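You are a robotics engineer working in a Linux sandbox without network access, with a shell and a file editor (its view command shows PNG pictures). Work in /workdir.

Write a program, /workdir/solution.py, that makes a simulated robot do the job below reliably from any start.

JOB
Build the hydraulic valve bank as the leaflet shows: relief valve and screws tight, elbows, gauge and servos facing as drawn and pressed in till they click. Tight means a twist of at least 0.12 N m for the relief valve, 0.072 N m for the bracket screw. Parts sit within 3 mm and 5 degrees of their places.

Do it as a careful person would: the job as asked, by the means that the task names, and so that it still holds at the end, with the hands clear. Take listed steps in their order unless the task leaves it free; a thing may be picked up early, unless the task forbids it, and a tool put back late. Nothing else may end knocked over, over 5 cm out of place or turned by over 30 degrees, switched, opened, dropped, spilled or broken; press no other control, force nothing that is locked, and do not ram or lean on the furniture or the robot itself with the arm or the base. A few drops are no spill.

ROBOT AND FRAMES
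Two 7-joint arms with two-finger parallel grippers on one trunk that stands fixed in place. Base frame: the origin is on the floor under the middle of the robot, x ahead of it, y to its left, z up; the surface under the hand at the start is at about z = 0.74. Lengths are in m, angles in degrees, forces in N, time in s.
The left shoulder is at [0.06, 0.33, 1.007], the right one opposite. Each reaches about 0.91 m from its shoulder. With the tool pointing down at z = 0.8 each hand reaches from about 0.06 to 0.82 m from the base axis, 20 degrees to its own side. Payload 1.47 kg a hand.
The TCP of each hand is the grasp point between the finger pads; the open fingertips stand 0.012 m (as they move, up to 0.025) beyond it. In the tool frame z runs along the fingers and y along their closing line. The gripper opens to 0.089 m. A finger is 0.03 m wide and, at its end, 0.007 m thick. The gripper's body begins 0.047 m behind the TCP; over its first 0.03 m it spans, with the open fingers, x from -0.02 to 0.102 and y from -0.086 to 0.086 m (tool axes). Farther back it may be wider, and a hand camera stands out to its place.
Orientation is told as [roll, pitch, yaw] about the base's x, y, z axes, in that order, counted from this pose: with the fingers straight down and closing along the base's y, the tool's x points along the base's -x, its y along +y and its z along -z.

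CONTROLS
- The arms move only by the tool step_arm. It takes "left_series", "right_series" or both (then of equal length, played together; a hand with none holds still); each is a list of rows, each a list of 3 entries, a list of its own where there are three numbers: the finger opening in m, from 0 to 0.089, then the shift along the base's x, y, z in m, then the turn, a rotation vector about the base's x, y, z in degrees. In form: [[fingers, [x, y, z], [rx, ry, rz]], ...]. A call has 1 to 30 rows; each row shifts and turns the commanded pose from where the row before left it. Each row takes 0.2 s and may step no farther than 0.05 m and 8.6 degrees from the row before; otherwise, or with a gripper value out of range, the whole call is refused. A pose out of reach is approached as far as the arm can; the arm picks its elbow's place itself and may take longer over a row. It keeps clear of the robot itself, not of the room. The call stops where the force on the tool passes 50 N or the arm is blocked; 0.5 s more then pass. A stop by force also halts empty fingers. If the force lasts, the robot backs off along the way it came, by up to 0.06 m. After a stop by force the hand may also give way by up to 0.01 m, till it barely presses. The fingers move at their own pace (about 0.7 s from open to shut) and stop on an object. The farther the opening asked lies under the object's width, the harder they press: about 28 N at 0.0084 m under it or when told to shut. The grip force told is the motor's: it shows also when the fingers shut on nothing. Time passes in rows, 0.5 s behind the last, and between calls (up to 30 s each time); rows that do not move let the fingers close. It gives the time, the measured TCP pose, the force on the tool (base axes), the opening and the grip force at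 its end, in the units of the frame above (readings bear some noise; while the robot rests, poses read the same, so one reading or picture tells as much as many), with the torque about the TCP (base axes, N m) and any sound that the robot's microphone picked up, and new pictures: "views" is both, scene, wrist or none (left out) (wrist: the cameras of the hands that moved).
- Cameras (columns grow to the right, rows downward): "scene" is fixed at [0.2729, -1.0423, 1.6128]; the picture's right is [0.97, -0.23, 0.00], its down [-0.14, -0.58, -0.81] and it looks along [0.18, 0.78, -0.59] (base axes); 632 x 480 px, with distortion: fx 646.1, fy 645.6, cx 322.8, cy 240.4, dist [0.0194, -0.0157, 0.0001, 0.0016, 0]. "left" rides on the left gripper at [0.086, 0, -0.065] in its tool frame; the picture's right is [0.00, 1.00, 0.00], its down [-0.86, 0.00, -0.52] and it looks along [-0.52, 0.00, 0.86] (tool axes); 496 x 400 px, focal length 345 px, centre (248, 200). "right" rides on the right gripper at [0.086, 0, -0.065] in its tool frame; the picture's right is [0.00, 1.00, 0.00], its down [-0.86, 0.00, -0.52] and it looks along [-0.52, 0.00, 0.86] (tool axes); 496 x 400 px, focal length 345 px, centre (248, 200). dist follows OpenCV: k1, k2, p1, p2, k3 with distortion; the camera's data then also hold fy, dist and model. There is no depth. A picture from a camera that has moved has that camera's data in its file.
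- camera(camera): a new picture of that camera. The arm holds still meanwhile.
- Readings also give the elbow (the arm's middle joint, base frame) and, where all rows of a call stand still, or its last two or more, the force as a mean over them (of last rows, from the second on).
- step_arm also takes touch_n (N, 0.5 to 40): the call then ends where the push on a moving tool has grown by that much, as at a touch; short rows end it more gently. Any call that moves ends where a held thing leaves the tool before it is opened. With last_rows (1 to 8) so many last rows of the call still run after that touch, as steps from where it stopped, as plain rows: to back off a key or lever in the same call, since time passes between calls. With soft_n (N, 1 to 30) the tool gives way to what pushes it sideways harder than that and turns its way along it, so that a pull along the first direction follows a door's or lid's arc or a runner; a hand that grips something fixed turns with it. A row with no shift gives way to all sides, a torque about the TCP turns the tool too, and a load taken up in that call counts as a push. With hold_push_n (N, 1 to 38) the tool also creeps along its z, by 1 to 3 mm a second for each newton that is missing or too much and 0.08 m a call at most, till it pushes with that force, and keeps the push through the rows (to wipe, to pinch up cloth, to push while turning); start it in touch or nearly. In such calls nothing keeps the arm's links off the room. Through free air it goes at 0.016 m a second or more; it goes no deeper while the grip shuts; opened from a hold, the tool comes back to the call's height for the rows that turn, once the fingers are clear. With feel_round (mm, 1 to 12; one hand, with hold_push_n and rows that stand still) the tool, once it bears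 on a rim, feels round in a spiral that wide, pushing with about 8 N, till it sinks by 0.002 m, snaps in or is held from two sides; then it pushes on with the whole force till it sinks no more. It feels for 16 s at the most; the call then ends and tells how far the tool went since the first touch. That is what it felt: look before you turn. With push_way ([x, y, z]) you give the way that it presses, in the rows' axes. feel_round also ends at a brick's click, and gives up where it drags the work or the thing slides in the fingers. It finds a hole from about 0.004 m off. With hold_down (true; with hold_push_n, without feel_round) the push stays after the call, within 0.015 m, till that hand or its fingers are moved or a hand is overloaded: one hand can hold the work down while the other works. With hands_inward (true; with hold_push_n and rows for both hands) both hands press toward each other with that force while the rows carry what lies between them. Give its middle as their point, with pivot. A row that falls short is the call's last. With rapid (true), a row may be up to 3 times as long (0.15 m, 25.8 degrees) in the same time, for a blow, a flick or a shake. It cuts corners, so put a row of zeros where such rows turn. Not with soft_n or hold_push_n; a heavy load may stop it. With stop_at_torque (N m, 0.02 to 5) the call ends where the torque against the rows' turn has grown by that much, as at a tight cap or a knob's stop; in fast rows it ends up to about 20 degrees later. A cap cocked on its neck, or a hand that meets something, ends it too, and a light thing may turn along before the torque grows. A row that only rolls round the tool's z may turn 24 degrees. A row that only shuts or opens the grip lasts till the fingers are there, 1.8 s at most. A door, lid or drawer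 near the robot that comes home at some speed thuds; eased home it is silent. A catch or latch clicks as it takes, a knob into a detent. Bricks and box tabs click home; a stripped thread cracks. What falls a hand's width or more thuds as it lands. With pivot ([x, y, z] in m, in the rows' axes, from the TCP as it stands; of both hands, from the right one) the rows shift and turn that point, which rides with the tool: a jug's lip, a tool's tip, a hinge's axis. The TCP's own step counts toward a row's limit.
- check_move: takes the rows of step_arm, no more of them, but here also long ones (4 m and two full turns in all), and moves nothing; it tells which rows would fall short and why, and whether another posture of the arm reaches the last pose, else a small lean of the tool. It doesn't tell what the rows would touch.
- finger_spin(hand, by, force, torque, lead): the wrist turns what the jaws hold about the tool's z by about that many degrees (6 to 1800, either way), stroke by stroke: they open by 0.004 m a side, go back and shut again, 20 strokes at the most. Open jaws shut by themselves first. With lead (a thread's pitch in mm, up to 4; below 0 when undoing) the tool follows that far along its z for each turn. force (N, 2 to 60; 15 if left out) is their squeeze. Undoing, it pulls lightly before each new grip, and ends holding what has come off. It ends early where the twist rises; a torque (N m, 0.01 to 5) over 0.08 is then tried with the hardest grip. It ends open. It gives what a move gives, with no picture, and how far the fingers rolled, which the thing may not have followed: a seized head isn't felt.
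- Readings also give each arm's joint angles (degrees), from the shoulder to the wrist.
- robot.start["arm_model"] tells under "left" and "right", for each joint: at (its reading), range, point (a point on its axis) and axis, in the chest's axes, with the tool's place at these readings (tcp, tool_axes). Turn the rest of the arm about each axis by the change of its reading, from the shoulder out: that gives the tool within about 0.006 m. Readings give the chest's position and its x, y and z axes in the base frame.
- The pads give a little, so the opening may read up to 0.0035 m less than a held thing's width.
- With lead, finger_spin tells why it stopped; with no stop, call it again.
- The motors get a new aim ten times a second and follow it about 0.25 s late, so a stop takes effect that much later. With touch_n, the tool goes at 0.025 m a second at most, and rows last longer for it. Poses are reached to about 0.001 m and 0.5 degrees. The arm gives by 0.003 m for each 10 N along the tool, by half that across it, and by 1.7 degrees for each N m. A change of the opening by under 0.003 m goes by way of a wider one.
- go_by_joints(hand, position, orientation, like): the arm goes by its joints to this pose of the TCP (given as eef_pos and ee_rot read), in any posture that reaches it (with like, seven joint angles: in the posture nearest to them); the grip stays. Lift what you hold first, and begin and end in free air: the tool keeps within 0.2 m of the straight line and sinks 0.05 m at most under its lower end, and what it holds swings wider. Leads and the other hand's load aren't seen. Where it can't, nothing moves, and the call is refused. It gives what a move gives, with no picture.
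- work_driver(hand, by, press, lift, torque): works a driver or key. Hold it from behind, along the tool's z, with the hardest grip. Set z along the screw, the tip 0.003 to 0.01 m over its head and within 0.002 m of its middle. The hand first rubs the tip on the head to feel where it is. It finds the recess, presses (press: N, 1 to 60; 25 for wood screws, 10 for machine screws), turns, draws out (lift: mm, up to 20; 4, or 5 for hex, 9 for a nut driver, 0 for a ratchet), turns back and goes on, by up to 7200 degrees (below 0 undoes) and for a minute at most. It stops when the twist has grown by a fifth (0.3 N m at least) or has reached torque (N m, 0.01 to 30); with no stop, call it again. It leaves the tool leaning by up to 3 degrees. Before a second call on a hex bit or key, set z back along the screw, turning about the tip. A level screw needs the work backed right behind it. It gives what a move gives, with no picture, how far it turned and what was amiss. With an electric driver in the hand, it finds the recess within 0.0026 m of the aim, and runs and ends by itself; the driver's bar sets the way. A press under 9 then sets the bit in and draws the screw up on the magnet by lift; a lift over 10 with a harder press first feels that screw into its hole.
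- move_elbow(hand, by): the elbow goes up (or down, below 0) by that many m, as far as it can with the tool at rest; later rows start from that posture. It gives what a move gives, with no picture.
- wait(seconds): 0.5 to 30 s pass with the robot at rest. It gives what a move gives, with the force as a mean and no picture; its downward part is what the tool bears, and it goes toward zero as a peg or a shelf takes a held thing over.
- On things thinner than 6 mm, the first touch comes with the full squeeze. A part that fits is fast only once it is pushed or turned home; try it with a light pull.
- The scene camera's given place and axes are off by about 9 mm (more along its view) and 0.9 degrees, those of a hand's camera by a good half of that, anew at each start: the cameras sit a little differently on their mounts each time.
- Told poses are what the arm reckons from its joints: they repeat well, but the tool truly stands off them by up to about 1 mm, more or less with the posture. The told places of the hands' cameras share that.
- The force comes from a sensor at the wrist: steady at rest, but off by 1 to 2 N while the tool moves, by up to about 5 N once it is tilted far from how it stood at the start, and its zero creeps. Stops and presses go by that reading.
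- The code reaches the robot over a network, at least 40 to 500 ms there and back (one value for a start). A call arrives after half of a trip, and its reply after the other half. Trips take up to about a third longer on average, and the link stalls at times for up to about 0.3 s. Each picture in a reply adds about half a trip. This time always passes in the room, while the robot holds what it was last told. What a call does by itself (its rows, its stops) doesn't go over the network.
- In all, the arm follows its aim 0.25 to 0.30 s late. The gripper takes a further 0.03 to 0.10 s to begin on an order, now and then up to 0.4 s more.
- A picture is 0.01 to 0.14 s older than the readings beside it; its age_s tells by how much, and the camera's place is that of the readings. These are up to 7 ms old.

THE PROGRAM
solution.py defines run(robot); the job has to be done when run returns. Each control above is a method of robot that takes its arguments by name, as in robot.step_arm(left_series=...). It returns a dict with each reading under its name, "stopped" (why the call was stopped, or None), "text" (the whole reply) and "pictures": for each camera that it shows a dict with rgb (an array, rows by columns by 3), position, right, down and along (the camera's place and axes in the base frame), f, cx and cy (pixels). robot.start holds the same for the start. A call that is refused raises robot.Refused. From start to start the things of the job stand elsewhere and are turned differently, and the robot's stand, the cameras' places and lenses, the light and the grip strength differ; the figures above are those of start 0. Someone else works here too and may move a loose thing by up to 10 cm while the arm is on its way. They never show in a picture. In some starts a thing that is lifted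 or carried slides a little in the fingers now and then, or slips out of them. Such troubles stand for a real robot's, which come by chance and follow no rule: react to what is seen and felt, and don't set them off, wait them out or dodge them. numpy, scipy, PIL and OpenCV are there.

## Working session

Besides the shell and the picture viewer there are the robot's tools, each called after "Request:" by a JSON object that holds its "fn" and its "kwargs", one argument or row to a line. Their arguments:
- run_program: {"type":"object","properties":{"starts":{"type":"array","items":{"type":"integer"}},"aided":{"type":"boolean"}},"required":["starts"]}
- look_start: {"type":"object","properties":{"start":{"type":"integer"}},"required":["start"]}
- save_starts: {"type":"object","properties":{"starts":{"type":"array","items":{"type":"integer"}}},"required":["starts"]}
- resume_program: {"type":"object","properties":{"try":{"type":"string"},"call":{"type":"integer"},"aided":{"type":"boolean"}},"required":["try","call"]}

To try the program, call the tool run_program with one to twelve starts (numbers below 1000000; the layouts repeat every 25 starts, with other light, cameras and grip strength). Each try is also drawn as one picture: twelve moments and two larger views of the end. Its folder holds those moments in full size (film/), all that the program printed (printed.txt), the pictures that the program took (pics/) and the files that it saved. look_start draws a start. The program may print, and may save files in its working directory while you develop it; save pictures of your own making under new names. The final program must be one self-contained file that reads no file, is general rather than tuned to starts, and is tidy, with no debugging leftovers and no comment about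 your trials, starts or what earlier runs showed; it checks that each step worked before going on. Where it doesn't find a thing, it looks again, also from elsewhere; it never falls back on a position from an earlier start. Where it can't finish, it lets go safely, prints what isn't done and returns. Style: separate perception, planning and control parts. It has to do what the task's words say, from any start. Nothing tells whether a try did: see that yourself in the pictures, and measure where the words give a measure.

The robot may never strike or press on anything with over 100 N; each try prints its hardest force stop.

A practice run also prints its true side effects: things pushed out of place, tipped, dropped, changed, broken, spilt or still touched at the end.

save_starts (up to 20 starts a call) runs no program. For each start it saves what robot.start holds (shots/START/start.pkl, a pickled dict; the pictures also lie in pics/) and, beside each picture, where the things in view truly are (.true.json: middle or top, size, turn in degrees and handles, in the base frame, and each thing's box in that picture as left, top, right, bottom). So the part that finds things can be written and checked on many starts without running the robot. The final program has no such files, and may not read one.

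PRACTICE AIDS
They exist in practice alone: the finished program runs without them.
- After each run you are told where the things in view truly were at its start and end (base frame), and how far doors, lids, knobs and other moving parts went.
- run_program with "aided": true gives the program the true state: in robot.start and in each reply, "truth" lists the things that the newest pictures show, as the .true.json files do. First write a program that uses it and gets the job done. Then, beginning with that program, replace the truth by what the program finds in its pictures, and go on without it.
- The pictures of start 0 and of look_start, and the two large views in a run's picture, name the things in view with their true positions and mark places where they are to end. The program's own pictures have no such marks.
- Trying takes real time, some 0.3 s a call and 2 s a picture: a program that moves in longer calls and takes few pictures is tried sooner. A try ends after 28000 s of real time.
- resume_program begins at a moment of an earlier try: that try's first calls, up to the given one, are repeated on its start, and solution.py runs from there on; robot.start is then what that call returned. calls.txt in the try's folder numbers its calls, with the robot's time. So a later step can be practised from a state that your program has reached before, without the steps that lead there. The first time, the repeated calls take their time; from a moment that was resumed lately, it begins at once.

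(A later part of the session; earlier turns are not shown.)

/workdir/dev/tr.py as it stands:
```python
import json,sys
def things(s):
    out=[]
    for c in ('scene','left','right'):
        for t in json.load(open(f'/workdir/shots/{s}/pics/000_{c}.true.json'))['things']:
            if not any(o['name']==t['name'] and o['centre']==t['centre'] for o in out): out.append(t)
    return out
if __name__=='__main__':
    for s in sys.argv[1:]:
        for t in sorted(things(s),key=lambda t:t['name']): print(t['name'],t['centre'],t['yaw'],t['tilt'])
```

```bash
cd /workdir; cat src/e_planning.py
```

```text
# ======================================================================================
# Planning
# ======================================================================================

class Mishap(Exception):
    """A step did not work, and has to be tried anew."""


@dataclass(eq=False)
class Fitting:
    """How a kind of part is held and fitted. Lengths are in mm, heights count from its seat."""
    grips: tuple        # each: the middle between the pads, the closing axis, the width
    depth: float        # it begins to enter at this height,
    let_go: tuple       # and may be let go between these two
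    last_grip: tuple = ()  # for pressing or tightening: axis, width, height of the fingertips
    swivels: bool = True   # it goes in facing any way
    twists: tuple = ()     # N m to tighten with: at first, and at last
    low_head: bool = False  # the fingertips only get hold of it where they touch what it is screwed onto

    @property
    def clicks(self):
        return bool(self.last_grip) and not self.twists

    @property
    def turns(self):
        return np.arange(-180, 180, 15) if self.swivels else np.zeros(1)


ELBOW_FITTING = Fitting((((0, -4.55, 11.7), Y, 20.9), ((0, -4.55, 14), Y, 20.9), ((0, 0, 12), X, 11.8)), 10, (0, 5),
                        (X, 11.8, 11))
FITTINGS = {
    RELIEF: Fitting((((0, 0, 14.5), Y, 22.4),), 8, (3.3, 4.8), (Y, 22.4, 8.5), twists=(0.16, 0.13)),
    SPOOL: Fitting((((0, 0, 6), Y, 14.6),), 16, (0, 10)),
    COUPLING: Fitting((((0, 0, 9), Y, 14.8), ((0, 0, 12), Y, 14.8)), 5.7, (0, 2)),
    GAUGE: Fitting((((0, 0, 13), Y, 27.6),), 9, (4.5, 4.5), (Y, 27.6, 12)),
    RED_ELBOW: ELBOW_FITTING,
    BLUE_ELBOW: ELBOW_FITTING,
    PLATE: Fitting((((0, 0, 2), Y, 47.2), ((0, -0.4, 2), X, 55.2)), 4.5, (0, 0), swivels=False),
    SCREW: Fitting((((0, 0, 2), Y, 9),), 12, (5, 8), (Y, 9, 3), twists=(0.085, 0.045), low_head=True),
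    SERVO: Fitting((((0, 0, 12.5), Y, 29.4), ((0, 0, 16), Y, 29.4), ((0, 0, 14), X, 14.7)), 8.2, (0, 3),
                   (Y, 29.4, 2.6), swivels=False)}
PLAY = 7 * MM
DRAG = 35 * MM
STEEPEST = 67
# Where a part may sit on the pads: across the finger, and how far behind its tip.
PAD_PLACES = ((0, 7), (0, 5), (0, 3.5), (8, 6), (-8, 6), (11, 4.5), (-11, 4.5), (-12.5, 4), (-13, 3), (-13.2, 2))


@dataclass(eq=False)
class Hold:
    """A way to hold a part: the tool's pose in the part's frame, and the width between the pads."""
    tool: np.ndarray
    width: float
    cost: float = 0.0
    rough: bool = False


def hold_at(middle, axis, width, slant, across, behind):
    """The hold that comes at a part `slant` degrees off its top."""
    forward = turn(axis, slant) @ -Z
    rotation = np.transpose([np.cross(axis, forward), axis, forward])
    place = np.multiply(middle, MM) - rotation @ [across * MM, 0, finger_reach(width * MM) - behind * MM]
    return Hold(pose(rotation, place), width * MM, 8 / min(FINGER_HALF_WIDTH - abs(across), behind) + abs(across) / 15)


@functools.cache
def skin_of(kind):
    return kind.shape.skin(max(1.5 * MM, kind.shape.radius / 40))


@functools.cache
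def holds_for(kind):
    """All the holds in which nothing but the pads meets a part."""
    holds, margin = [], max(0.5 * MM, kind.shape.radius / 50)
    slants = [0] + [s * a for a in (10, 20, 25, 30, 40, 50, 65, 90, 115, 130, 150) for s in (-1, 1)] + [180]
    for middle, axis, width in FITTINGS[kind].grips:
        hand = Shape(finger_solids(width * MM + 4 * margin) + HAND_BODY.solids[:1])
        for side, slant, place in itertools.product((1,) if kind.round else (1, -1), slants, PAD_PLACES):
            hold = hold_at(middle, side * axis, width, slant, *place)
            points = apply(inverse(hold.tool), skin_of(kind))
            if hand.depth_inside(points[abs(points[:, 1]) > hold.width / 2 + 1.5 * margin]).max(initial=-1) < -margin:
                holds.append(hold)
    return holds


def rough_holds(thing):
    """Holds at any heading, on whatever stands out of a part as it lies. They only serve to get it out of a tight spot."""
    holds, points = [], apply(thing.pose, skin_of(thing.kind)) - thing.middle
    for yaw, tilt in itertools.product(range(0, 360, 15), (0, -20, 20)):
        rotation = turn(Z, yaw) @ turn(Y, tilt) @ TOOL_DOWN
        x, y, z = (points @ rotation).T
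        for across, depth in itertools.product(np.array([0, -8, 8, -13, 13]) * MM, np.array([5, 7, 9, 12, 16]) * MM):
            covered = (abs(x - across) < 14 * MM) & (z < z.min() + depth - MM)
            if covered.sum() > 8:
                low, high = y[covered].min(), y[covered].max()
                one, other = (np.c_[x, z][covered & (abs(y - face) < 0.7 * MM)] for face in (low, high))
                skew, width = norm(one[:, None] - other).min() / (high - low + MM), np.ceil((high - low) / (2 * MM)) * 2 * MM
                if skew < 0.4 and 4 * MM < width < 0.07:
                    place = thing.middle + rotation @ [across, (low + high) / 2, z.min() + depth - finger_reach(width)]
                    cost = 10 * skew + 20 * MM / depth + (abs(across) + abs(one[:, 0].mean() + other[:, 0].mean())) / (8 * MM)
                    holds.append(Hold(inverse(thing.pose) @ pose(rotation, place), width, cost, rough=True))
    return holds


def fingertip_contacts():
    """Poses of the tool, upright and leaning, in which its shut fingertips bear on the origin from along z."""
    contacts = [(X, 0, x, y) for x in (0, -8, 8, -12, 12) for y in (0, -4, 4)]
    for tilt in (-35, -20, 20, 35):
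        contacts += [(X, tilt, x, 7 * np.sign(tilt)) for x in (0, -10, 10)] + [(Y, tilt, -FINGER_HALF_WIDTH * np.sign(tilt), 0)]
    return np.array([pose(turn(axis, tilt)) @ pose(position=(-x * MM, -y * MM, -finger_reach(0))) for axis, tilt, x, y in contacts])


@functools.cache
def hand_points(width):
    """Points on the fingers as they open from a width, and points on the rest of the hand."""
    solids = finger_solids(width + PLAY)
    fingers = np.vstack([Shape(solids[0:2] + solids[4:6]).skin(4 * MM), Shape(finger_solids(width)[::4]).skin(4 * MM)])
    return fingers, np.vstack([Shape(solids[2:4] + solids[6:8]).skin(10 * MM), HAND_BODY.skin(12 * MM)])


def turned_about(kind, where):
    """The poses in which a part takes up the same room."""
    if not kind.round:
        return where[None]
    level = heading(where[2, :3]) if abs(where[2, 2]) < 0.98 else 0
    return where @ pose(turn(Z, level + np.arange(0, 360, 15)))


class Chain:
    """Kinematics of one arm. Joint angles are in degrees, one posture to a row."""

    STIFFNESS = np.array([0, 0, 1.0, 0, 0.15, 0, 0])

    def __init__(self, start, side):
        model = start["arm_model"][side]
        chest = pose(np.transpose(start["chest axes"]), start["chest position"])
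        self.at = np.array(model["at"])
        self.low, self.high = np.transpose(model["range"]) + np.array([[5, 5, 5, 33, 5, 5, 8], [-5] * 6 + [-8]])
        self.points = apply(chest, model["point"])
        self.axes = np.array(model["axis"]) @ chest[:3, :3].T
        self.tool = chest @ pose(np.transpose(model["tool_axes"]), model["tcp"])
        self.shoulder = self.points[1]

    def forward(self, joints):
        """The tool's poses, and a point on each joint and its axis."""
        link = np.tile(np.eye(4), (len(joints), 1, 1))
        points, axes = [], []
        for i, (point, axis) in enumerate(zip(self.points, self.axes)):
            points.append(apply(link, point))
            axes.append(link[:, :3, :3] @ axis)
            rotation = turn(axis, joints[:, i] - self.at[i])
            link = link @ pose(rotation, point - rotation @ point)
        return link @ self.tool, np.stack(points, 1), np.stack(axes, 1)

    def forearm(self, joints):
        """Middles of balls that cover the arm from the elbow to the wrist."""
        _, points, axes = self.forward(joints)
        along = points[:, 3, None] + np.linspace(0, 1, 8)[:, None] * (points[:, 5] - points[:, 3])[:, None]
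        return np.concatenate([along, points[:, 5, None] + [[-0.035], [0.035]] * axes[:, 5, None]], 1)

    def strain(self, joints):
        """How far postures are from an easy one: elbow up, wrist straight, no joint near its end."""
        room = np.minimum(joints - self.low, self.high - joints)
        crowding = 1.5 * np.clip(1 - room / 28, 0, 1) ** 2 + 6 * np.clip(1 - room / 10, 0, 1)
        return (self.STIFFNESS * np.radians(joints) ** 2 + crowding).sum(-1)

    def follow(self, goals, joints, rounds=16, spin=False):
        """Postures near `joints` that reach the goals, and which of them do. With `spin` the last joint may wrap round."""
        joints = np.array(joints, float)
        for i in range(rounds + 1):
            tool, points, axes = self.forward(joints)
            twist = rotvec(goals[..., :3, :3] @ np.swapaxes(tool[:, :3, :3], 1, 2))
            error = np.hstack([goals[..., :3, 3] - tool[:, :3, 3], 0.2 * twist])
            if i == rounds:
                return joints, (norm(error) < MM) & (abs(joints[:, 6]) <= self.high[6])
            motion = np.concatenate([np.cross(axes, tool[:, None, :3, 3] - points), 0.2 * axes], 2)
            jacobian = np.swapaxes(motion, 1, 2)
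            inverse_jacobian = motion @ np.linalg.inv(jacobian @ motion + 1e-4 * np.eye(6))
            crowding = np.clip(1 - (joints - self.low) / 25, 0, 1) - np.clip(1 - (self.high - joints) / 25, 0, 1)
            ease = (crowding - self.STIFFNESS * np.radians(joints)) * 0.3 * (spin and i < rounds - 5)
            step = ease + (inverse_jacobian @ (error[..., None] - jacobian @ ease[..., None]))[..., 0]
            joints += np.degrees(step * np.minimum(1, 0.6 / np.maximum(abs(step[:, :6]).max(1, keepdims=True), 1e-9)))
            joints[:, :6] = np.clip(joints[:, :6], self.low[:6], self.high[:6])
            joints[:, 6] = wrap(joints[:, 6]) if spin else joints[:, 6]

    def postures(self, goals):
        """Several postures for each goal, and their strain; it is endless for those that fall short."""
        wrists = ((0, 60), (0, -30), (80, 60), (-80, 60), (150, 40), (-150, 40))
        seeds = np.tile([[0.0, 20, 0, 90, roll, bend, 0] for roll, bend in wrists], (len(goals), 1))
        goals = goals.repeat(len(wrists), 0)
        seeds[:, 0] = heading(apply(goals, -0.25 * Z) - self.shoulder)
        tool, _, axes = self.forward(seeds)
        off = np.swapaxes(tool[:, :3, :3], 1, 2) @ goals[:, :3, :3]
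        roll = np.arctan2(off[:, 1, 0] - off[:, 0, 1], off[:, 0, 0] + off[:, 1, 1])
        seeds[:, 6] = np.degrees(roll) * np.sign((axes[:, 6] * tool[:, :3, 2]).sum(1))
        joints, reached = self.follow(goals, seeds, 20, spin=True)
        return joints.reshape(-1, len(wrists), 7), np.where(reached, self.strain(joints), np.inf).reshape(-1, len(wrists))


class Obstacles:
    """The heights over the bench, widened by several margins."""

    MARGINS = (1, 3, 6, 9, 14)
    TIGHTNESS = np.array([np.inf, 2.5, 0.7, 0])
    LINK_RADIUS = 48

    def __init__(self, heights):
        cv2.circle(heights, np.int32(plan_cells(np.zeros(3), MM)).tolist(), 140, 0.46 / STEP, -1)
        self.for_links = cv2.dilate(heights, np.ones((2 * self.LINK_RADIUS - 9,) * 2))[..., None]
        layers = []
        for step in np.diff((0,) + self.MARGINS):
            layers.append(cv2.dilate(layers[-1] if layers else heights, cv2.getStructuringElement(cv2.MORPH_ELLIPSE, (2 * step + 1,) * 2)))
        layers = np.dstack(layers)
        self.for_fingers, self.for_body = layers[..., :3], layers[..., 2:]

    @staticmethod
    def clearances(layers, points):
        """How far points are over each layer."""
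        return points[..., 2:] - TABLE - lookup(layers, plan_cells(points, MM)) * np.float32(STEP)

    def room(self, layers, points, above):
        """How many of the margins each set of points keeps."""
        return (self.clearances(layers, points).min(-2) > above).sum(-1)

    def tightness(self, tools, width, above=0.0):
        """What it costs to have the hand at these poses; it is endless where the hand doesn't fit."""
        fingers, body = map(np.float32, hand_points(width))
        rooms = np.zeros(len(tools), int)
        tips = box((-15.7, 15.7), (-width / 2 / MM - 9, width / 2 / MM + 9), (0, finger_reach(width) / MM), DARK).corners
        hopeful = np.flatnonzero(apply(tools, tips)[..., 2].min(1) > TABLE)
        for batch in np.array_split(hopeful, 1 + len(hopeful) // 50):
            rooms[batch] = self.room(self.for_fingers, apply(np.float32(tools[batch]), fingers), 0.8 * MM + above)
            batch = batch[rooms[batch] > 0]
            rooms[batch] = np.minimum(rooms[batch], self.room(self.for_body, apply(np.float32(tools[batch]), body), 4 * MM + above))
        return self.TIGHTNESS[rooms]

    def clear_of(self, balls):
        return self.room(self.for_links, balls, self.LINK_RADIUS * MM) > 0

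    def in_sight(self, eyes, point):
        """Which eyes have a point in plain view."""
        line = point + np.linspace(0.25, 1, 30)[:, None] * (eyes - point)[:, None]
        return self.room(self.for_fingers, line, 0) > 0


@dataclass(eq=False)
class Stance:
    """A pose of the tool, and a posture of one arm that reaches it."""
    side: str
    tool: np.ndarray
    joints: np.ndarray


def camera_at(eye, bearing, pitch):
    """The tool's pose with its camera at `eye`, looking `pitch` degrees off straight down toward a bearing."""
    rotation = turn(Z, bearing + 180) @ turn(Y, CAMERA_PITCH + pitch) @ TOOL_DOWN
    return pose(rotation, eye - rotation @ CAMERA_PLACE)


def survey_poses(chain, again=0):
    """Poses from which one hand's camera sees its half of the bench; each time `again` they are a little different."""
    own = np.sign(chain.shoulder[1])
    shift = turn(Z, 135 * again) @ X * 0.04 * bool(again)
    spots = [(0.48, 0.35, 1.12, 0), (0.48, 0.08, 1.12, 0), (0.70, 0.08, 1.12, 0), (0.70, 0.35, 1.12, 0), (0.70, 0.62, 1.12, 0),
             (0.52, 0.16, 1.28, 25), (0.50, 0.52, 1.28, 25), (0.22, 0.73, 1.12, 0), (0.40, 0.62, 1.15, 0)]
    eyes = np.array(spots)[:, :3] * [1, own, 1] + shift
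    return camera_at(eyes, heading(eyes - chain.shoulder), np.array(spots)[:, 3])


class Planner:
    """Chooses hands, holds and ways for the bench as it stands, without the thing that is being moved.

    The more `setbacks` there have been, the more chance has a say, so that a step that failed is tried in another way.
    """

    def __init__(self, bench, chains, moved=None, setbacks=0):
        self.bench, self.chains, self.setbacks = bench, chains, setbacks
        self.whims = dict(zip(chains, np.random.default_rng(setbacks).normal(size=(len(chains), 3, 3))))
        self.obstacles = Obstacles(bench.heights(moved))

    def reach(self, side, tools):
        """The strain of reaching each pose with the forearm clear, and the posture for it."""
        chain = self.chains[side]
        alike = np.round(np.c_[tools[:, :3, [0, 2]].reshape(-1, 6) * 20, tools[:, :3, 3] * 60])
        _, first, group = np.unique(alike, axis=0, return_index=True, return_inverse=True)
< truncated lines 287-300 >
..., places, holds, sides, rises=(0,), wanted=True):
        """For each hand, what it costs to hold a part in each of some places in each way; and how high it can be let go."""
        tools = places[:, None] @ np.array([hold.tool for hold in holds])
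        widths = np.array([hold.width for hold in holds])
        slant = angle_between(tools[..., :3, 2], -Z)
        open_ = (slant < STEEPEST) & (abs(tools[..., 2, 1]) < 0.72) & wanted
        costs, heights = np.full(slant.shape, np.inf), np.zeros(slant.shape)
        for width, rise in itertools.product(np.unique(widths), rises):
            chosen = open_ & (widths == width) & np.isinf(costs)
            heights[chosen] = rise
            costs[chosen] = self.obstacles.tightness(shifted(tools[chosen], rise * Z), width) + (rise - rises[0]) / (3 * MM)
        costs += 2 * (slant / 60) ** 2 + 6 * tools[..., 2, 1] ** 2
        by_side, fits = {side: costs.copy() for side in sides}, np.isfinite(costs)
        for side in sides if fits.any() else ():
            by_side[side][fits] += self.reach(side, tools[fits])[0]
        return by_side, heights

    def seat_costs(self, seat, holds, sides):
        """As `costs`, for each of the turns that a part may have in its seat."""
        fitting = FITTINGS[seat.kind]
        (low, high), askew = fitting.let_go, fitting.clicks * fitting.turns[:, None]
        places = self.bench.seat_pose(seat) @ pose(turn(Z, fitting.turns))
        costs, rises = self.costs(places, holds, sides, np.linspace(low, high, 1 + int((high - low) / 1.3)) * MM)
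        costs = {side: costs[side] + np.where(askew, 5 + abs(askew) / 90, 0) for side in sides}
        return costs, np.where(askew, high * MM, rises)  # a part that faces the wrong way must not click yet

    def open_room(self):
        """How far the bench is bare round each cell of the plan."""
        bare = self.obstacles.for_fingers[::2, ::2, 0] < MM / STEP
        return cv2.distanceTransform(np.uint8(bare) & filled(self.bench.outline), cv2.DIST_L2, 5) * PLAN_CELL

    def free_spots(self, near):
        """Places on the bench with room to put a part down, the handiest first."""
        room = self.open_room()
        worth = np.where(room > 0.03, np.minimum(room, 0.06) * 8 - norm(PLAN - near[:2]) - 1.5 * np.clip(PLAN[..., 0] - 0.6, 0, 1), -9)
        for _ in range(10):
            if worth.max() > -9:
                spot = PLAN[np.unravel_index(worth.argmax(), worth.shape)]
                worth[norm(PLAN - spot) < 0.09] = -9
                yield np.r_[spot, 0]

    def halfway(self, thing, seat, holds, taking):
        """Where to put a part down so that it can be fitted from there: the cost, hand, hold and pose.

        `taking` tells for each hand what it costs to have the part in each of `holds`.
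        """
        kind, later = thing.kind, holds_for(thing.kind)
        fitting = {side: costs.min(0) + [hold.cost for hold in later] for side, costs in self.seat_costs(seat, later, self.chains)[0].items()}
        fittable, easiest = np.isfinite(np.min(list(fitting.values()), 0)), np.min(list(taking.values()), 0)
        takable = np.isfinite(easiest) & (easiest <= np.sort(easiest)[:10 if holds[0].rough else 120].max())
        rests = [thing.pose[2, :3]] if holds[0].rough else [(1, 0, 0) if up[0] and kind.round else up for up in kind.rests[:3]]
        if thing.pose[2, 2] < -0.7:
            rests += [(1, 0, -0.5), (0, 1, -0.5)]  # let go like this, it tips onto its side
        best, good = (np.inf,), 0
        for spot in self.free_spots((thing.middle + self.bench.block.middle) / 2):
            places = shifted(resting(kind, rests, 30, kind.floors[-1]), spot)
            turns = np.array([turned_about(kind, where) for where in places])
            shape = turns.shape[:2] + (-1,)
            puts, drops = self.costs(turns.reshape(-1, 4, 4), holds, taking, np.array([0, 1.5, 3, 6, 12]) * MM, takable)
            takes = self.costs(turns.reshape(-1, 4, 4), later, self.chains, wanted=fittable)[0]
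            onward = np.min([(takes[side] + fitting[side]).reshape(shape).min((1, 2)) for side in takes], 0)
            onward = np.minimum(onward, 40 + 30 * np.clip(-places[:, 2, 2], 0, 1))
            for side in taking:
                costs = (puts[side] + taking[side] + drops / (2 * MM)).reshape(shape) + onward[:, None, None]
                place, variant, hold = least = np.unravel_index(costs.argmin(), costs.shape)
                where = shifted(turns[place, variant], drops.reshape(shape)[least] * Z)
                best = min(best, (costs.min(), side, hold, where), key=lambda choice: choice[0])
            good += best[0] < 40 or holds[0].rough
            if good == 3:
                break
        return best

    def grasp(self, thing, seat, handy, rough=False):
        """How to pick a part up: the stance and the hold, or None. The hand that is `handy` is preferred."""
        places = thing.pose[None] if rough else turned_about(thing.kind, thing.pose)
        holds = rough_holds(thing) if rough else holds_for(thing.kind)
        taking = self.costs(places, holds, self.chains)[0] if holds else {}
        for side in taking:
            taking[side] += [hold.cost + 0.5 * (side != handy) for hold in holds]
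            taking[side] += 3 * (thing.kind is GAUGE) * abs(places[:, None, :3, 0] @ thing.pose[:3, 0])
        least = {side: costs.min(0) for side, costs in taking.items()}
        if np.isinf(list(least.values())).all():
            return None
        choices = [(np.inf,)]
        if not rough:
            for side, costs in self.seat_costs(seat, holds, self.chains)[0].items():
                totals = least[side] + costs.min(0)
                choices.append((totals.min(), side, totals.argmin()))
        if min(choices)[0] > 13 + min(self.setbacks, 6):
            choices.append(self.halfway(thing, seat, holds, least)[:3])
        if np.isinf(min(choices)[0]):
            return None
        _, side, hold = min(choices)
        tool = places[taking[side][:, hold].argmin()] @ holds[hold].tool
        return self.stance(side, tool), replace(holds[hold], tool=inverse(thing.pose) @ tool)

    def dragging(self, thing):
        """How to draw a lying part into the open under the shut fingertips: the stance on its top and the shift, or None."""
        points = apply(thing.pose, skin_of(thing.kind))
        shifts = turn(Z, np.arange(0, 360, 15)) @ X * DRAG
        ways = np.linspace(0 * shifts, shifts, 8, axis=1)
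        clashes = (self.obstacles.clearances(self.obstacles.for_fingers, points + ways[:, :, None])[..., 0] < -6 * MM).mean(2)
        room = lookup(self.open_room(), plan_cells(thing.middle + shifts)) * (clashes.max(1) <= clashes[:, 0] + 0.01)
        if thing.pose[2, 2] > 0.9 or room.max() < 15 * MM:
            return None
        way, top = ways[room.argmax()], points[points[:, 2] > points[:, 2].max() - MM].mean(0)
        tools = pose(turn(Z, np.arange(0, 360, 15)) @ TOOL_DOWN, top)[:, None] @ fingertip_contacts()
        tools, choices = tools.reshape(-1, 4, 4), []
        costs = np.max([self.obstacles.tightness(shifted(tools, shift), 0) for shift in way[::2]], 0) + norm(tools[:, :2, 3] - top[:2]) / 0.01
        tools, costs = tools[np.isfinite(costs)], costs[np.isfinite(costs)]
        for side in self.chains if len(tools) else ():
            totals = costs + self.reach(side, tools)[0] + self.reach(side, shifted(tools, way[-1]))[0]
            choices.append((totals.min(), side, totals.argmin()))
        cost, side, best = min(choices, default=(np.inf, None, None))
        return (self.stance(side, tools[best]), way[-1]) if np.isfinite(cost) else None

    def seating(self, side, seat, hold):
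        """For a held part, its turn in the seat and the height at which to let it go; None if it can't get there."""
        costs, rises = self.seat_costs(seat, [hold], [side])
        best = costs[side].argmin()
        return (FITTINGS[seat.kind].turns[best], rises[best, 0]) if np.isfinite(costs[side].min()) and not hold.rough else None

    def laying(self, side, thing, seat, hold):
        """The pose on the bench for a held part."""
        best = self.halfway(thing, seat, [hold], {side: np.zeros(1)})
        if np.isinf(best[0]):
            raise Mishap(f"there is no room to put the {thing.kind.name} down")
        return best[3]

    def last_grip(self, thing, angle, handy):
        """How to work a part from straight above, or None: the stance, the hold, and as much of a turn by `angle` as there is room for."""
        axis, width, tips = FITTINGS[thing.kind].last_grip
        holds = [hold_at((0, 0, tips + 1), side * axis, width, 0, 0, 1) for side in (1, -1)]
        tools = (turned_about(thing.kind, thing.pose)[:, None] @ np.array([hold.tool for hold in holds])).reshape(-1, 4, 4)
        sweep, choices = np.linspace(0, angle, 13), []
        tightness = np.array([self.obstacles.tightness(tools @ pose(turn(Z, -part)), width * MM, -0.5 * MM) for part in sweep])
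        for side, chain in self.chains.items():
            strain, joints = self.reach(side, tools)
            rolls = joints[:, 6] + np.outer(sweep, chain.forward(joints)[2][:, 6, 2])
            free = np.logical_and.accumulate(np.isfinite(tightness) & (abs(rolls) < chain.high[6]))
            costs = np.where(free[1], strain + np.where(free, tightness, 15).mean(0) + 0.5 * (side != handy), np.inf)
            best = costs.argmin()
            choices.append((costs[best], side, Stance(side, tools[best], joints[best]), sweep[free[:, best].sum() - 1]))
        cost, _, stance, room = min(choices)
        return (stance, Hold(inverse(thing.pose) @ stance.tool, width * MM), room) if np.isfinite(cost) else None

    def hover(self, stance, width, offsets):
        """The stance at the first of some offsets (mm back along the fingers, mm up) that is free and within reach."""
        chain = self.chains[stance.side]
        tools = shifted(stance.tool, np.array(offsets) @ [-stance.tool[:3, 2], Z] * MM)
        joints, reached = chain.follow(tools, np.tile(stance.joints, (len(tools), 1)))
        free = reached & np.isfinite(self.obstacles.tightness(tools, width)) & self.obstacles.clear_of(chain.forearm(joints))
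        if not free.any():
            raise Mishap("there is no room over the place")
        return Stance(stance.side, tools[free.argmax()], joints[free.argmax()])

    def viewpoint(self, point, distance, now, earlier=()):
        """A stance from which to see a point, from another side than the earlier views. `now` has each free arm's posture."""
        bearings, pitches = np.meshgrid(np.arange(0, 360, 30), (-CAMERA_PITCH, -15, 0, 25))
        ways = turn(Z, bearings.ravel()) @ turn(Y, -pitches.ravel()) @ -Z
        eyes = np.vstack([point - ways * distance, point - ways * (distance + 0.07)])
        tools = camera_at(eyes, np.tile(bearings.ravel(), 2), np.tile(pitches.ravel(), 2))
        costs = self.obstacles.tightness(tools, 60 * MM, 10 * MM) + 20 * (norm(eyes - point) - distance)
        costs += 8 * ~self.obstacles.in_sight(eyes, point) + angle_between(eyes - point, Z) / 60
        for view in earlier:
            costs += np.clip(40 - angle_between(eyes - point, view.eye - point), 0, 40) / 6
        choices = []
        for order, (side, posture) in enumerate(now.items()):
            strain, joints = self.reach(side, tools)
            totals = costs + strain + abs(joints - posture).max(1) / 120 + 3 * order
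            choices.append((totals.min(), Stance(side, tools[totals.argmin()], joints[totals.argmin()])))
        cost, stance = min(choices, key=lambda choice: choice[0])
        if np.isinf(cost):
            raise Mishap("a place can't be looked at")
        return stance

    def route(self, start, goal, width, load, lowest):
        """The lowest free way from one stance to another, at least `lowest` over the bench: a pose to rise to, and postures to pass.

        `load` has points on the held part, in the tool's frame.
        """
        chain = self.chains[start.side]
        ends, postures = np.array([start.tool, goal.tool]), np.array([start.joints, goal.joints])
        inward = unit((chain.shoulder - ends[:, :3, 3]) * [1, 1, 0])

        def is_clear(joints, margin):
            tools = chain.forward(joints)[0]
            return (self.obstacles.tightness(tools, width, margin).max() < 3 - margin / (3 * MM)
                    and self.obstacles.clear_of(chain.forearm(joints)).all()
                    and self.obstacles.room(self.obstacles.for_body, apply(tools, load), margin).min() > 0)

        levels = np.array([0, 0.09, 0.12, 0.16, 0.21, 0.27, 0.33, 0.4])
        for level, drawn_in in itertools.product(TABLE + levels[levels >= lowest], (0, 0.4, -0.4)):
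            rises = np.clip(level - ends[:, 2, 3], 0, None)[:, None]
            joints, reached = chain.follow(shifted(ends, rises * (Z + drawn_in * inward)), postures)
            path = np.linspace(*joints, 3 + int(abs(joints[1] - joints[0]) @ [0.7, 0.7, 0.5, 0.5, 0.25, 0.25, 0.12]))
            slanting = (rises[:, 0] > 0) & (~reached | bool(drawn_in))
            if is_clear(path, 8 * MM) and all(is_clear(slant[1:], 0) for slant in np.linspace(postures, joints, 8, axis=1)[slanting]):
                return chain.forward(joints)[0][0], self.legs(chain, path)
        raise Mishap("no way is clear for the arm")

    def legs(self, chain, path):
        """Postures on a path between which the tool keeps near the straight line."""
        places = chain.forward(path)[0][:, :3, 3]
        bulge = norm(places - np.linspace(places[0], places[-1], len(path))).max()
        if len(path) < 5 or (bulge < 0.08 and places[:, 2].min() > places[[0, -1], 2].min() - 0.02):
            return [path[-1]]
        return self.legs(chain, path[:len(path) // 2 + 1]) + self.legs(chain, path[len(path) // 2:])


def leaning_side(servo):
    """A servo that lies on its side goes in with the hand leaning toward one end of the block: +1 or -1."""
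    return np.round(servo.pose[2, 0])


def next_seat(bench):
    """The seat to fill next. The servos' are taken from such an end that the hand always leans over an empty one."""
    seats = [seat for seat in SEATS if seat not in bench.fitted]
    if seats[0].kind is not SERVO:
        return seats[0]
    taken = sum(seat.place[0] for seat in bench.fitted if seat.kind is SERVO)
    way = -taken or sum(leaning_side(thing) for thing in bench.loose if thing.kind is SERVO)
    return min(seats, key=lambda seat: way * seat.place[0])


def parts_for(seat, bench):
    """The loose parts that would do for a seat, the best first."""
    way = -np.sign(sum(other.place[0] for other in [seat, *bench.fitted] if other.kind is SERVO))
    return sorted((thing for thing in bench.loose if thing.kind is seat.kind), key=lambda thing: (
        thing.failures, way * leaning_side(thing), norm(thing.middle - bench.seat_pose(seat)[:3, 3])))
```

```bash
cd /workdir; grep -E "#74[5-9] |#750 " runs/043_start6/log.txt | cut -c1-600; sed -n 1,200p dev/debug.py; cat dev/lab.py | head -80
```

```text
1228.7 #745      . step {'touch_n': 3} [684.6 -70.9 824.5] f [ 0.1 -0.2  0.6] tz-0.02 gap16.1 g0.0 j7 -45.1 stopped in row 5 (right hand): TOUCH; the commanded pose now l
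1229.5 #747       STROKE start (25, 0.801, -81.0)
1233.5 #749      . step {'stop_at_torque': 0.0425} [703.  -65.6 862.1] f [-1.7  0.6 -1. ] tz-0.06 gap8.8 g25.4 j7 80.1 the left upper arm leant on something, up to 10 N|heard: thud, thud, thud, thud|stops so far: 1, the hardest at 125 N|stopped in row 9 (right hand): the force on the tool passed its limit at 125 N (the readings are from after th
1234.7 #750      . step  [707.5 -68.9 867.7] f [-0.1  0.2  0.2] tz-0.03 gap15.6 g0.1 j7 79.9 heard: thud, thud, thud, thud|stops so far: 1, the hardest at 125 N

# ---------------------------------------------------------------- debug hooks
import pickle, time, traceback, sys
np.set_printoptions(precision=1,suppress=True,linewidth=200)
LOG=open('log.txt','w'); T0=[0.0]; DEPTH=[0]; TRUTH={}; NCALL=[0]; NPIC=[0]; VIEWS=[]; FITS=[]; JOB=[None]; R0=time.time()
NAMES={'valve block':'valve block','servo plate':'servo plate','servo':'valve servo','red elbow':'red elbow','blue elbow':'blue elbow','gauge':'pressure gauge','relief valve':'relief valve','spool':'valve spool','coupling':'shaft coupling','bracket screw':'bracket screw'}
def log(*a):
    print(f"{T0[0]:6.1f} #{NCALL[0]:<4}"+' '*DEPTH[0],*a,file=LOG); LOG.flush()
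_print=print
def print(*a,**k):
    if 'file' not in k: log('PRINT',*a)
    if 'file' in k or not QUIET or str(a[0]).startswith(('Not done','The valve')): _print(*a,**k)
class Spy:
    def __init__(s,robot): s.r=robot; s.start=robot.start; s.Refused=robot.Refused
    def __getattr__(s,name):
        def call(**k):
            try: r=getattr(s.r,name)(**k)
            except s.Refused as e: log('REFUSED',name,str(e)[:200]); raise
            NPIC[0]+=name=='camera'; NCALL[0]+=1; T0[0]=r.get('time_s',T0[0])
            if r.get('truth') and name=='camera': TRUTH['now']=r['truth']
            side=k.get('hand') or ('left' if 'left_series' in k else 'right')
            extra=[l[:110] for l in r.get('text','').split('\n') if l and not l.startswith(('left','right','chest','time_s','truth'))]
            if name=='camera' and 'heard' in r.get('text',''): log(' . camera heard',r['text'].partition('heard')[2][:30])
            if name!='camera' and (VERBOSE or extra or any(o in k for o in ('touch_n','torque','hold_push_n')) or (k.get('stop_at_torque',0)>.06)):
                opts={a:b for a,b in k.items() if a not in ('left_series','right_series','hand','position','orientation','like')}
                log(' .',name[:4],opts or '',np.array(r[side+'_eef_pos'])*1000,'f',np.array(r[side+'_force']),f"tz{r[side+'_wrist_torque'][2]} gap{r[side+'_finger_gap']*1000:.1f} g{r[side+'_gripper_force']} j7 {r[side+'_joint angles'][6]}",'|'.join(extra).replace('the force on the tool changed by as much as was asked','TOUCH'))
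            return r
        return call
def err(t,where=None):
    where=t.pose if where is None else where
    c=apply(where,t.kind.shape.middle)
    tr=[x for x in TRUTH.get('now',[]) if x['name']==NAMES.get(t.kind.name)]
    s=f"{t.kind.name} m{t.merit:.2f} {where[:3,3]*1000} yaw{heading(where[:3,0]):.1f} up{np.round(where[2,:3]*100).astype(int)}"
    if tr and t.kind.name!='valve block':
        x=min(tr,key=lambda x:norm(c-x['centre'])); s+=f" e{(c-x['centre'])*1000} tyaw{x['yaw']} tilt{x['tilt']}"
    elif tr:
        x=tr[0]; s+=f" e{(apply(where,np.array([0,28.5,0])*MM)-x['centre'])[:2]*1000} tyaw{x['yaw']}"
    return s
def show(v):
    if isinstance(v,Thing): return err(v)
    if isinstance(v,Seat): return v.name
    if isinstance(v,Kind): return v.name
    if isinstance(v,Stance): return f"{v.side} {v.tool[:3,3]*1000} tilt{angle_between(v.tool[:3,2],-Z):.0f} q{np.round(v.joints).astype(int)}"
    if isinstance(v,Hold): return f"hold w{v.width*1000:.0f} slant{angle_between(v.tool[:3,2],-Z):.0f} {inverse(v.tool)[:3,3]*1000}"+' ROUGH'*v.rough
    if isinstance(v,View): return f"v{v.n}"
    if isinstance(v,(list,tuple)): return '('+', '.join(show(x) for x in v)+')'
    if isinstance(v,(float,np.floating)): return f"{v:.4g}"
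    if isinstance(v,np.ndarray) and v.shape==(4,4): return f"{v[:3,3]*1000} up{np.round(v[2,:3]*100).astype(int)}"
    return str(v)[:60]
def trace(cls,name,before=True,after=False):
    f=getattr(cls,name)
    def g(self,*a,**k):
        if before: log(name,*[show(x) for x in a])
        DEPTH[0]+=1; t=time.time()
        try: r=f(self,*a,**k)
        finally: DEPTH[0]-=1
        if after: log('=',name,show(r),f"[{time.time()-t:.0f}s]" if time.time()-t>3 else '')
        return r
    setattr(cls,name,g)
for n in 'survey examine look_for look_for_block fetch drag lay_down insert check fasten fill park'.split(): trace(Job,n)
trace(Job,'travel'); trace(Job,'find_placed',False,True); trace(Workbench,'search',False,True)
for n in 'grasp dragging seating laying last_grip'.split(): trace(Planner,n,False,True)
_picture=Arm.picture
def picture(self):
    v=_picture(self); v.n=NCALL[0]
    VIEWS.append(dict(n=v.n,side=self.side,tool=v.tool,gap=v.gap,axes=v.told_axes,f=v.focal,c=v.centre,truth=TRUTH.get('now'),k=NPIC[0]))
    return v
Arm.picture=picture
def note_fit(tag,thing,views,where=None):
    FITS.append(dict(tag=tag,kind=thing.kind.name,pose=thing.pose if where is None else where,merit=thing.merit,views=[v.n for v in views],fitted=[s.name for s in JOB[0].bench.fitted]))
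    log('~',tag,len(FITS)-1,show(views[:4]),err(thing,where))
_follow=follow
def follow(thing,views,*a,**k):
    r=_follow(thing,views,*a,**k); note_fit('follow',r,views); 
    d=inverse(thing.pose)@r.pose; log('     moved',(r.pose-thing.pose)[:3,3]*1000,np.degrees(rotvec(r.pose[:3,:3]@thing.pose[:3,:3].T))) if thing.kind.name!='valve block' else 0
    return r
_held=find_held
def find_held(part,view):
    r=_held(part,view); log('     HELD',('SLID' if r is not part.pose else 'kept'),err(Thing(part.kind,view.tool@r)).split('up')[1]); return r
_seated=find_seated
def find_seated(kind,where,views):
    r=_seated(kind,where,views); note_fit('seated',r,views); log('     off',(inverse(where)@r.pose)[:3,3]*1000); return r
_fit_at=fit_at
def fit_at(kind,spot,views,floors):
    r=_fit_at(kind,spot,views,floors)
    if r.merit>0.3: note_fit('fit',r,views)
    return r
def yaws(arm):
    if 'truth' not in arm.robot.start: return ''
    arm.robot.camera(camera=arm.side)
    t=[x for x in TRUTH['now'] if x['name'] in ('bracket screw','relief valve') and norm(np.array(x['centre'][:2])-arm.tool[:2,3])<0.01]
    b=[x for x in TRUTH['now'] if x['name']=='valve block']
    return (int(wrap(t[0]['yaw']-b[0]['yaw'])),t[0]['centre'][2],b[0]['yaw']) if t and b else None
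_res,_free,_sinit=Screwing.resists,Screwing.runs_freely,Screwing.__init__
def resists(self,twist):
    r=_res(self,twist); log('  STROKE',round(twist,3),r,yaws(self.arm)); return r
def runs_freely(self):
    r=_free(self); log('  STROKE fast',r); return r
def sinit(self,*a):
    _sinit(self,*a); log('  STROKE start',yaws(self.arm))
Screwing.resists,Screwing.runs_freely,Screwing.__init__=resists,runs_freely,sinit
_init=Job.__init__
def init(self,robot): _init(self,robot); JOB[0]=self
Job.__init__=init
_run=run
QUIET=True; VERBOSE=False
# ---- checkpoints
import io, zlib, base64
STATES={}; RESUME=None
SHARED={f'k{i}':k for i,k in enumerate(PARTS+(BLOCK,STAND))}|{f's{i}':s for i,s in enumerate(SEATS)}
CLASSES={c.__name__:c for c in (Thing,Hold,Camera,Workbench,Arm,Chain,Kind,Shape,Solid,Job)}
class Pk(pickle.Pickler):
    def persistent_id(s,o):
        if isinstance(o,Spy): return 'robot'
        if isinstance(o,Kind) and o.name=='valve block': return 'k9'
        if isinstance(o,type) and o.__name__ in CLASSES: return 'c'+o.__name__
        if isinstance(o,(Kind,Seat)): return next(n for n,x in SHARED.items() if x is o)
def freeze(job):
    b=io.BytesIO(); Pk(b,2).dump(job); return zlib.compress(b.getvalue())
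def thaw(data,robot):
    class Un(pickle.Unpickler):
        def persistent_load(s,n): return robot if n=='robot' else CLASSES[n[1:]] if n[0]=='c' else SHARED[n]
    job=Un(io.BytesIO(zlib.decompress(data))).load(); done,job.bench.fitted=job.bench.fitted,[]
    for seat in done: job.bench.fit(seat)
    job.__dict__.setdefault('setbacks',0)
    return job
_step=Job.step
def step(self,seat):
    try: STATES[NCALL[0]]=freeze(self)
    except Exception as e: log('nofreeze',repr(e)[:100])
    _step(self,seat)
Job.step=step
def run(robot):
    spy=Spy(robot)
    try:
        if RESUME:
            NCALL[0]=RESUME[0]; job=JOB[0]=thaw(base64.b85decode(RESUME[1]),spy)
            for a in job.arms.values(): a.note(robot.start,True)
            try: resumed(job)
            finally: job.leave()
        else: _run(spy)
    except Exception: log(traceback.format_exc()); _print(traceback.format_exc()[-600:])
    finally:
        j=JOB[0]; log('END real',time.time()-R0,'cpu',time.process_time(),'MB',__import__('resource').getrusage(0).ru_maxrss//1024)
        pickle.dump(dict(npic=NPIC[0],views=VIEWS,fits=FITS,states=STATES,cams={s:(a.camera.mount,a.camera.bench) for s,a in j.arms.items()},outline=j.bench.outline,furniture=j.bench.furniture),open('log.pkl','wb'))
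UNTIL=16
def resumed(job):
    while len(job.bench.fitted)<UNTIL and job.fill(next_seat(job.bench)): pass
import pickle,glob,time,sys,json,os
sys.path.insert(0,'/workdir/dev')
from util import montage
from tr import things as true_things
for f in sorted(glob.glob('/workdir/src/[a-z]_*.py')): exec(compile(open(f).read(),f,'exec'))
np.set_printoptions(precision=2,suppress=True,linewidth=170)
STARTS=[0,4,8,11,12,13,14,15,16,17,19,20,23,24]
def rawlog(s):
    L=pickle.load(open(glob.glob(f'/workdir/runs/02[12]_start{s}/log.pkl')[0],'rb'))
    for l in L: l['pic']['rgb']=cv2.imdecode(l['pic']['rgb'],1)
    return L
def load7():
    L=pickle.load(open('/workdir/runs/007_start7/log.pkl','rb')); cams={h:Camera() for h in ('left','right')}
    V=[View(cams[l['hand']],l['pic'],pose(l['R'],l['p']),l['gap']) for l in L]
    cams['left'].calibrate(V[:4]); cams['right'].calibrate(V[33:37])
    return cams,V
def draw(view,items,zoom=1,crop=None,img=None):
    im=(view.rgb if img is None else img).astype(np.uint8)
    o=np.zeros(2)
    if crop is not None:
        c,r=crop; u=view.project(np.asarray(c))[0]; o=np.round(u-r); im=cv2.warpAffine(im,np.float32([[1,0,-o[0]],[0,1,-o[1]]]),(2*r,2*r))
    im=cv2.resize(im,None,fx=zoom,fy=zoom,interpolation=cv2.INTER_CUBIC)
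    for sh,w in items:
        p=view.edge_offsets(sh,w,0)[0]
        for u in (view.project(p)[0]-o+0.5)*zoom-0.5: cv2.circle(im,tuple(np.round(u*8).astype(int).tolist()),6,(0,255,255),-1,cv2.LINE_AA,3)
    return im
PAL=np.array([(200,180,130),(120,60,20),(255,220,0),(255,120,0),(255,0,0),(0,60,255),(170,0,220),(0,170,0),(20,20,20),(0,220,220),(128,128,128),(128,128,128),(128,128,128)],np.uint8)
def classes(v):
    im=PAL[v.materials[v.rows]]; im[v.free<FAR]//=3; return im

def survey(s):
    """calibrated cameras and (undeveloped) survey views, plus truth"""
    L=rawlog(s); cams={h:Camera() for h in ('left','right')}; V={h:[] for h in cams}; T=[]
    for h in cams:
        ls=[l for l in L if l['hand']==h]
        vs=[View(cams[h],l['pic'],l['tcp'],l['gap']) for l in ls]
        cams[h].calibrate(vs[:3])
        V[h]=[v for v,l in zip(vs,ls) if l['tag']=='survey']
        cams[h].learn_bench(V[h])
    for l in L:
        for t in l['truth'] or []:
            if not any(o['name']==t['name'] and np.allclose(o['centre'],t['centre'],atol=0.003) for o in T): T.append(t)
    return cams,V,T

KINDS={k.name:k for k in PARTS+(BLOCK,STAND)}
class Run:
    def __init__(s,name):
        s.dir=glob.glob(f'/workdir/runs/{name}')[0]; s.D=pickle.load(open(s.dir+'/log.pkl','rb')); s.cams={}
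        for h,(m,b) in s.D['cams'].items(): c=Camera(); c.mount,c.bench=m,b; s.cams[h]=c
        s.raw={v['n']:v for v in s.D['views']}; s.fits=s.D['fits']
    def view(s,n,develop=True):
        d=s.raw[n]; a=d['axes']
        v=View(s.cams[d['side']],dict(rgb=cv2.imdecode(d['png'],1) if 'png' in d else cv2.imread(sorted(glob.glob(f"{s.dir}/pics/*.png"),key=lambda f:int(os.path.basename(f).split('_')[0]))[d['k']-1-s.D['npic']])[...,::-1].copy(),right=a[:,0],down=a[:,1],along=a[:,2],f=d['f'],cx=d['c'][0]+.5,cy=d['c'][1]+.5),d['tool'],d['gap']); v.n=n; v.truth=d['truth']; v.side=d['side']
        return v.develop() if develop else v
    def thing(s,i):
        f=s.fits[i]; k=KINDS[f['kind']]
        if k is BLOCK and f['fitted']:
            k=replace(BLOCK,shape=Shape(BLOCK.shape.solids+[so.moved(pose(position=np.multiply(se.place,MM))) for se in SEATS if se.name in f['fitted'] for so in se.kind.shape.solids]))
        return Thing(k,f['pose'],f['merit'])
    def show(s,i,cls=True,size=240,k=0):
        t=s.thing(i); v=s.view(s.fits[i]['views'][k]); r=int(min(250,max(30,1.7*t.kind.shape.radius*v.focal/v.project(t.middle)[1])))
        out=[draw(v,[(t.kind.shape,t.pose)],zoom=size/2/r,crop=(t.middle,r))]
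        if cls: out.append(draw(v,[],zoom=size/2/r,crop=(t.middle,r),img=classes(v)))
        out=[cv2.resize(o,(size,size)) for o in out]
        cv2.putText(out[0],f"{i} {t.merit:.2f}",(2,14),0,.5,(255,255,255),2); cv2.putText(out[0],f"{i} {t.merit:.2f}",(2,14),0,.5,(0,0,0),1)
        return out

def load_job(name,call):
    import io,zlib
    D=pickle.load(open(f"/workdir/runs/{name.replace('_','_start')}/log.pkl",'rb'))['states']; n=max(k for k in D if k<=call)
    SH={f'k{i}':k for i,k in enumerate(PARTS+(BLOCK,STAND))}|{f's{i}':s for i,s in enumerate(SEATS)}
    class Un(pickle.Unpickler):
        def persistent_load(s,n): return None if n=='robot' else globals()[n[1:]] if n[0]=='c' else SH[n]
    job=Un(io.BytesIO(zlib.decompress(D[n]))).load(); done,job.bench.fitted=job.bench.fitted,[]
    for seat in done: job.bench.fit(seat)
    job.__dict__.setdefault('setbacks',0)
    return job
```

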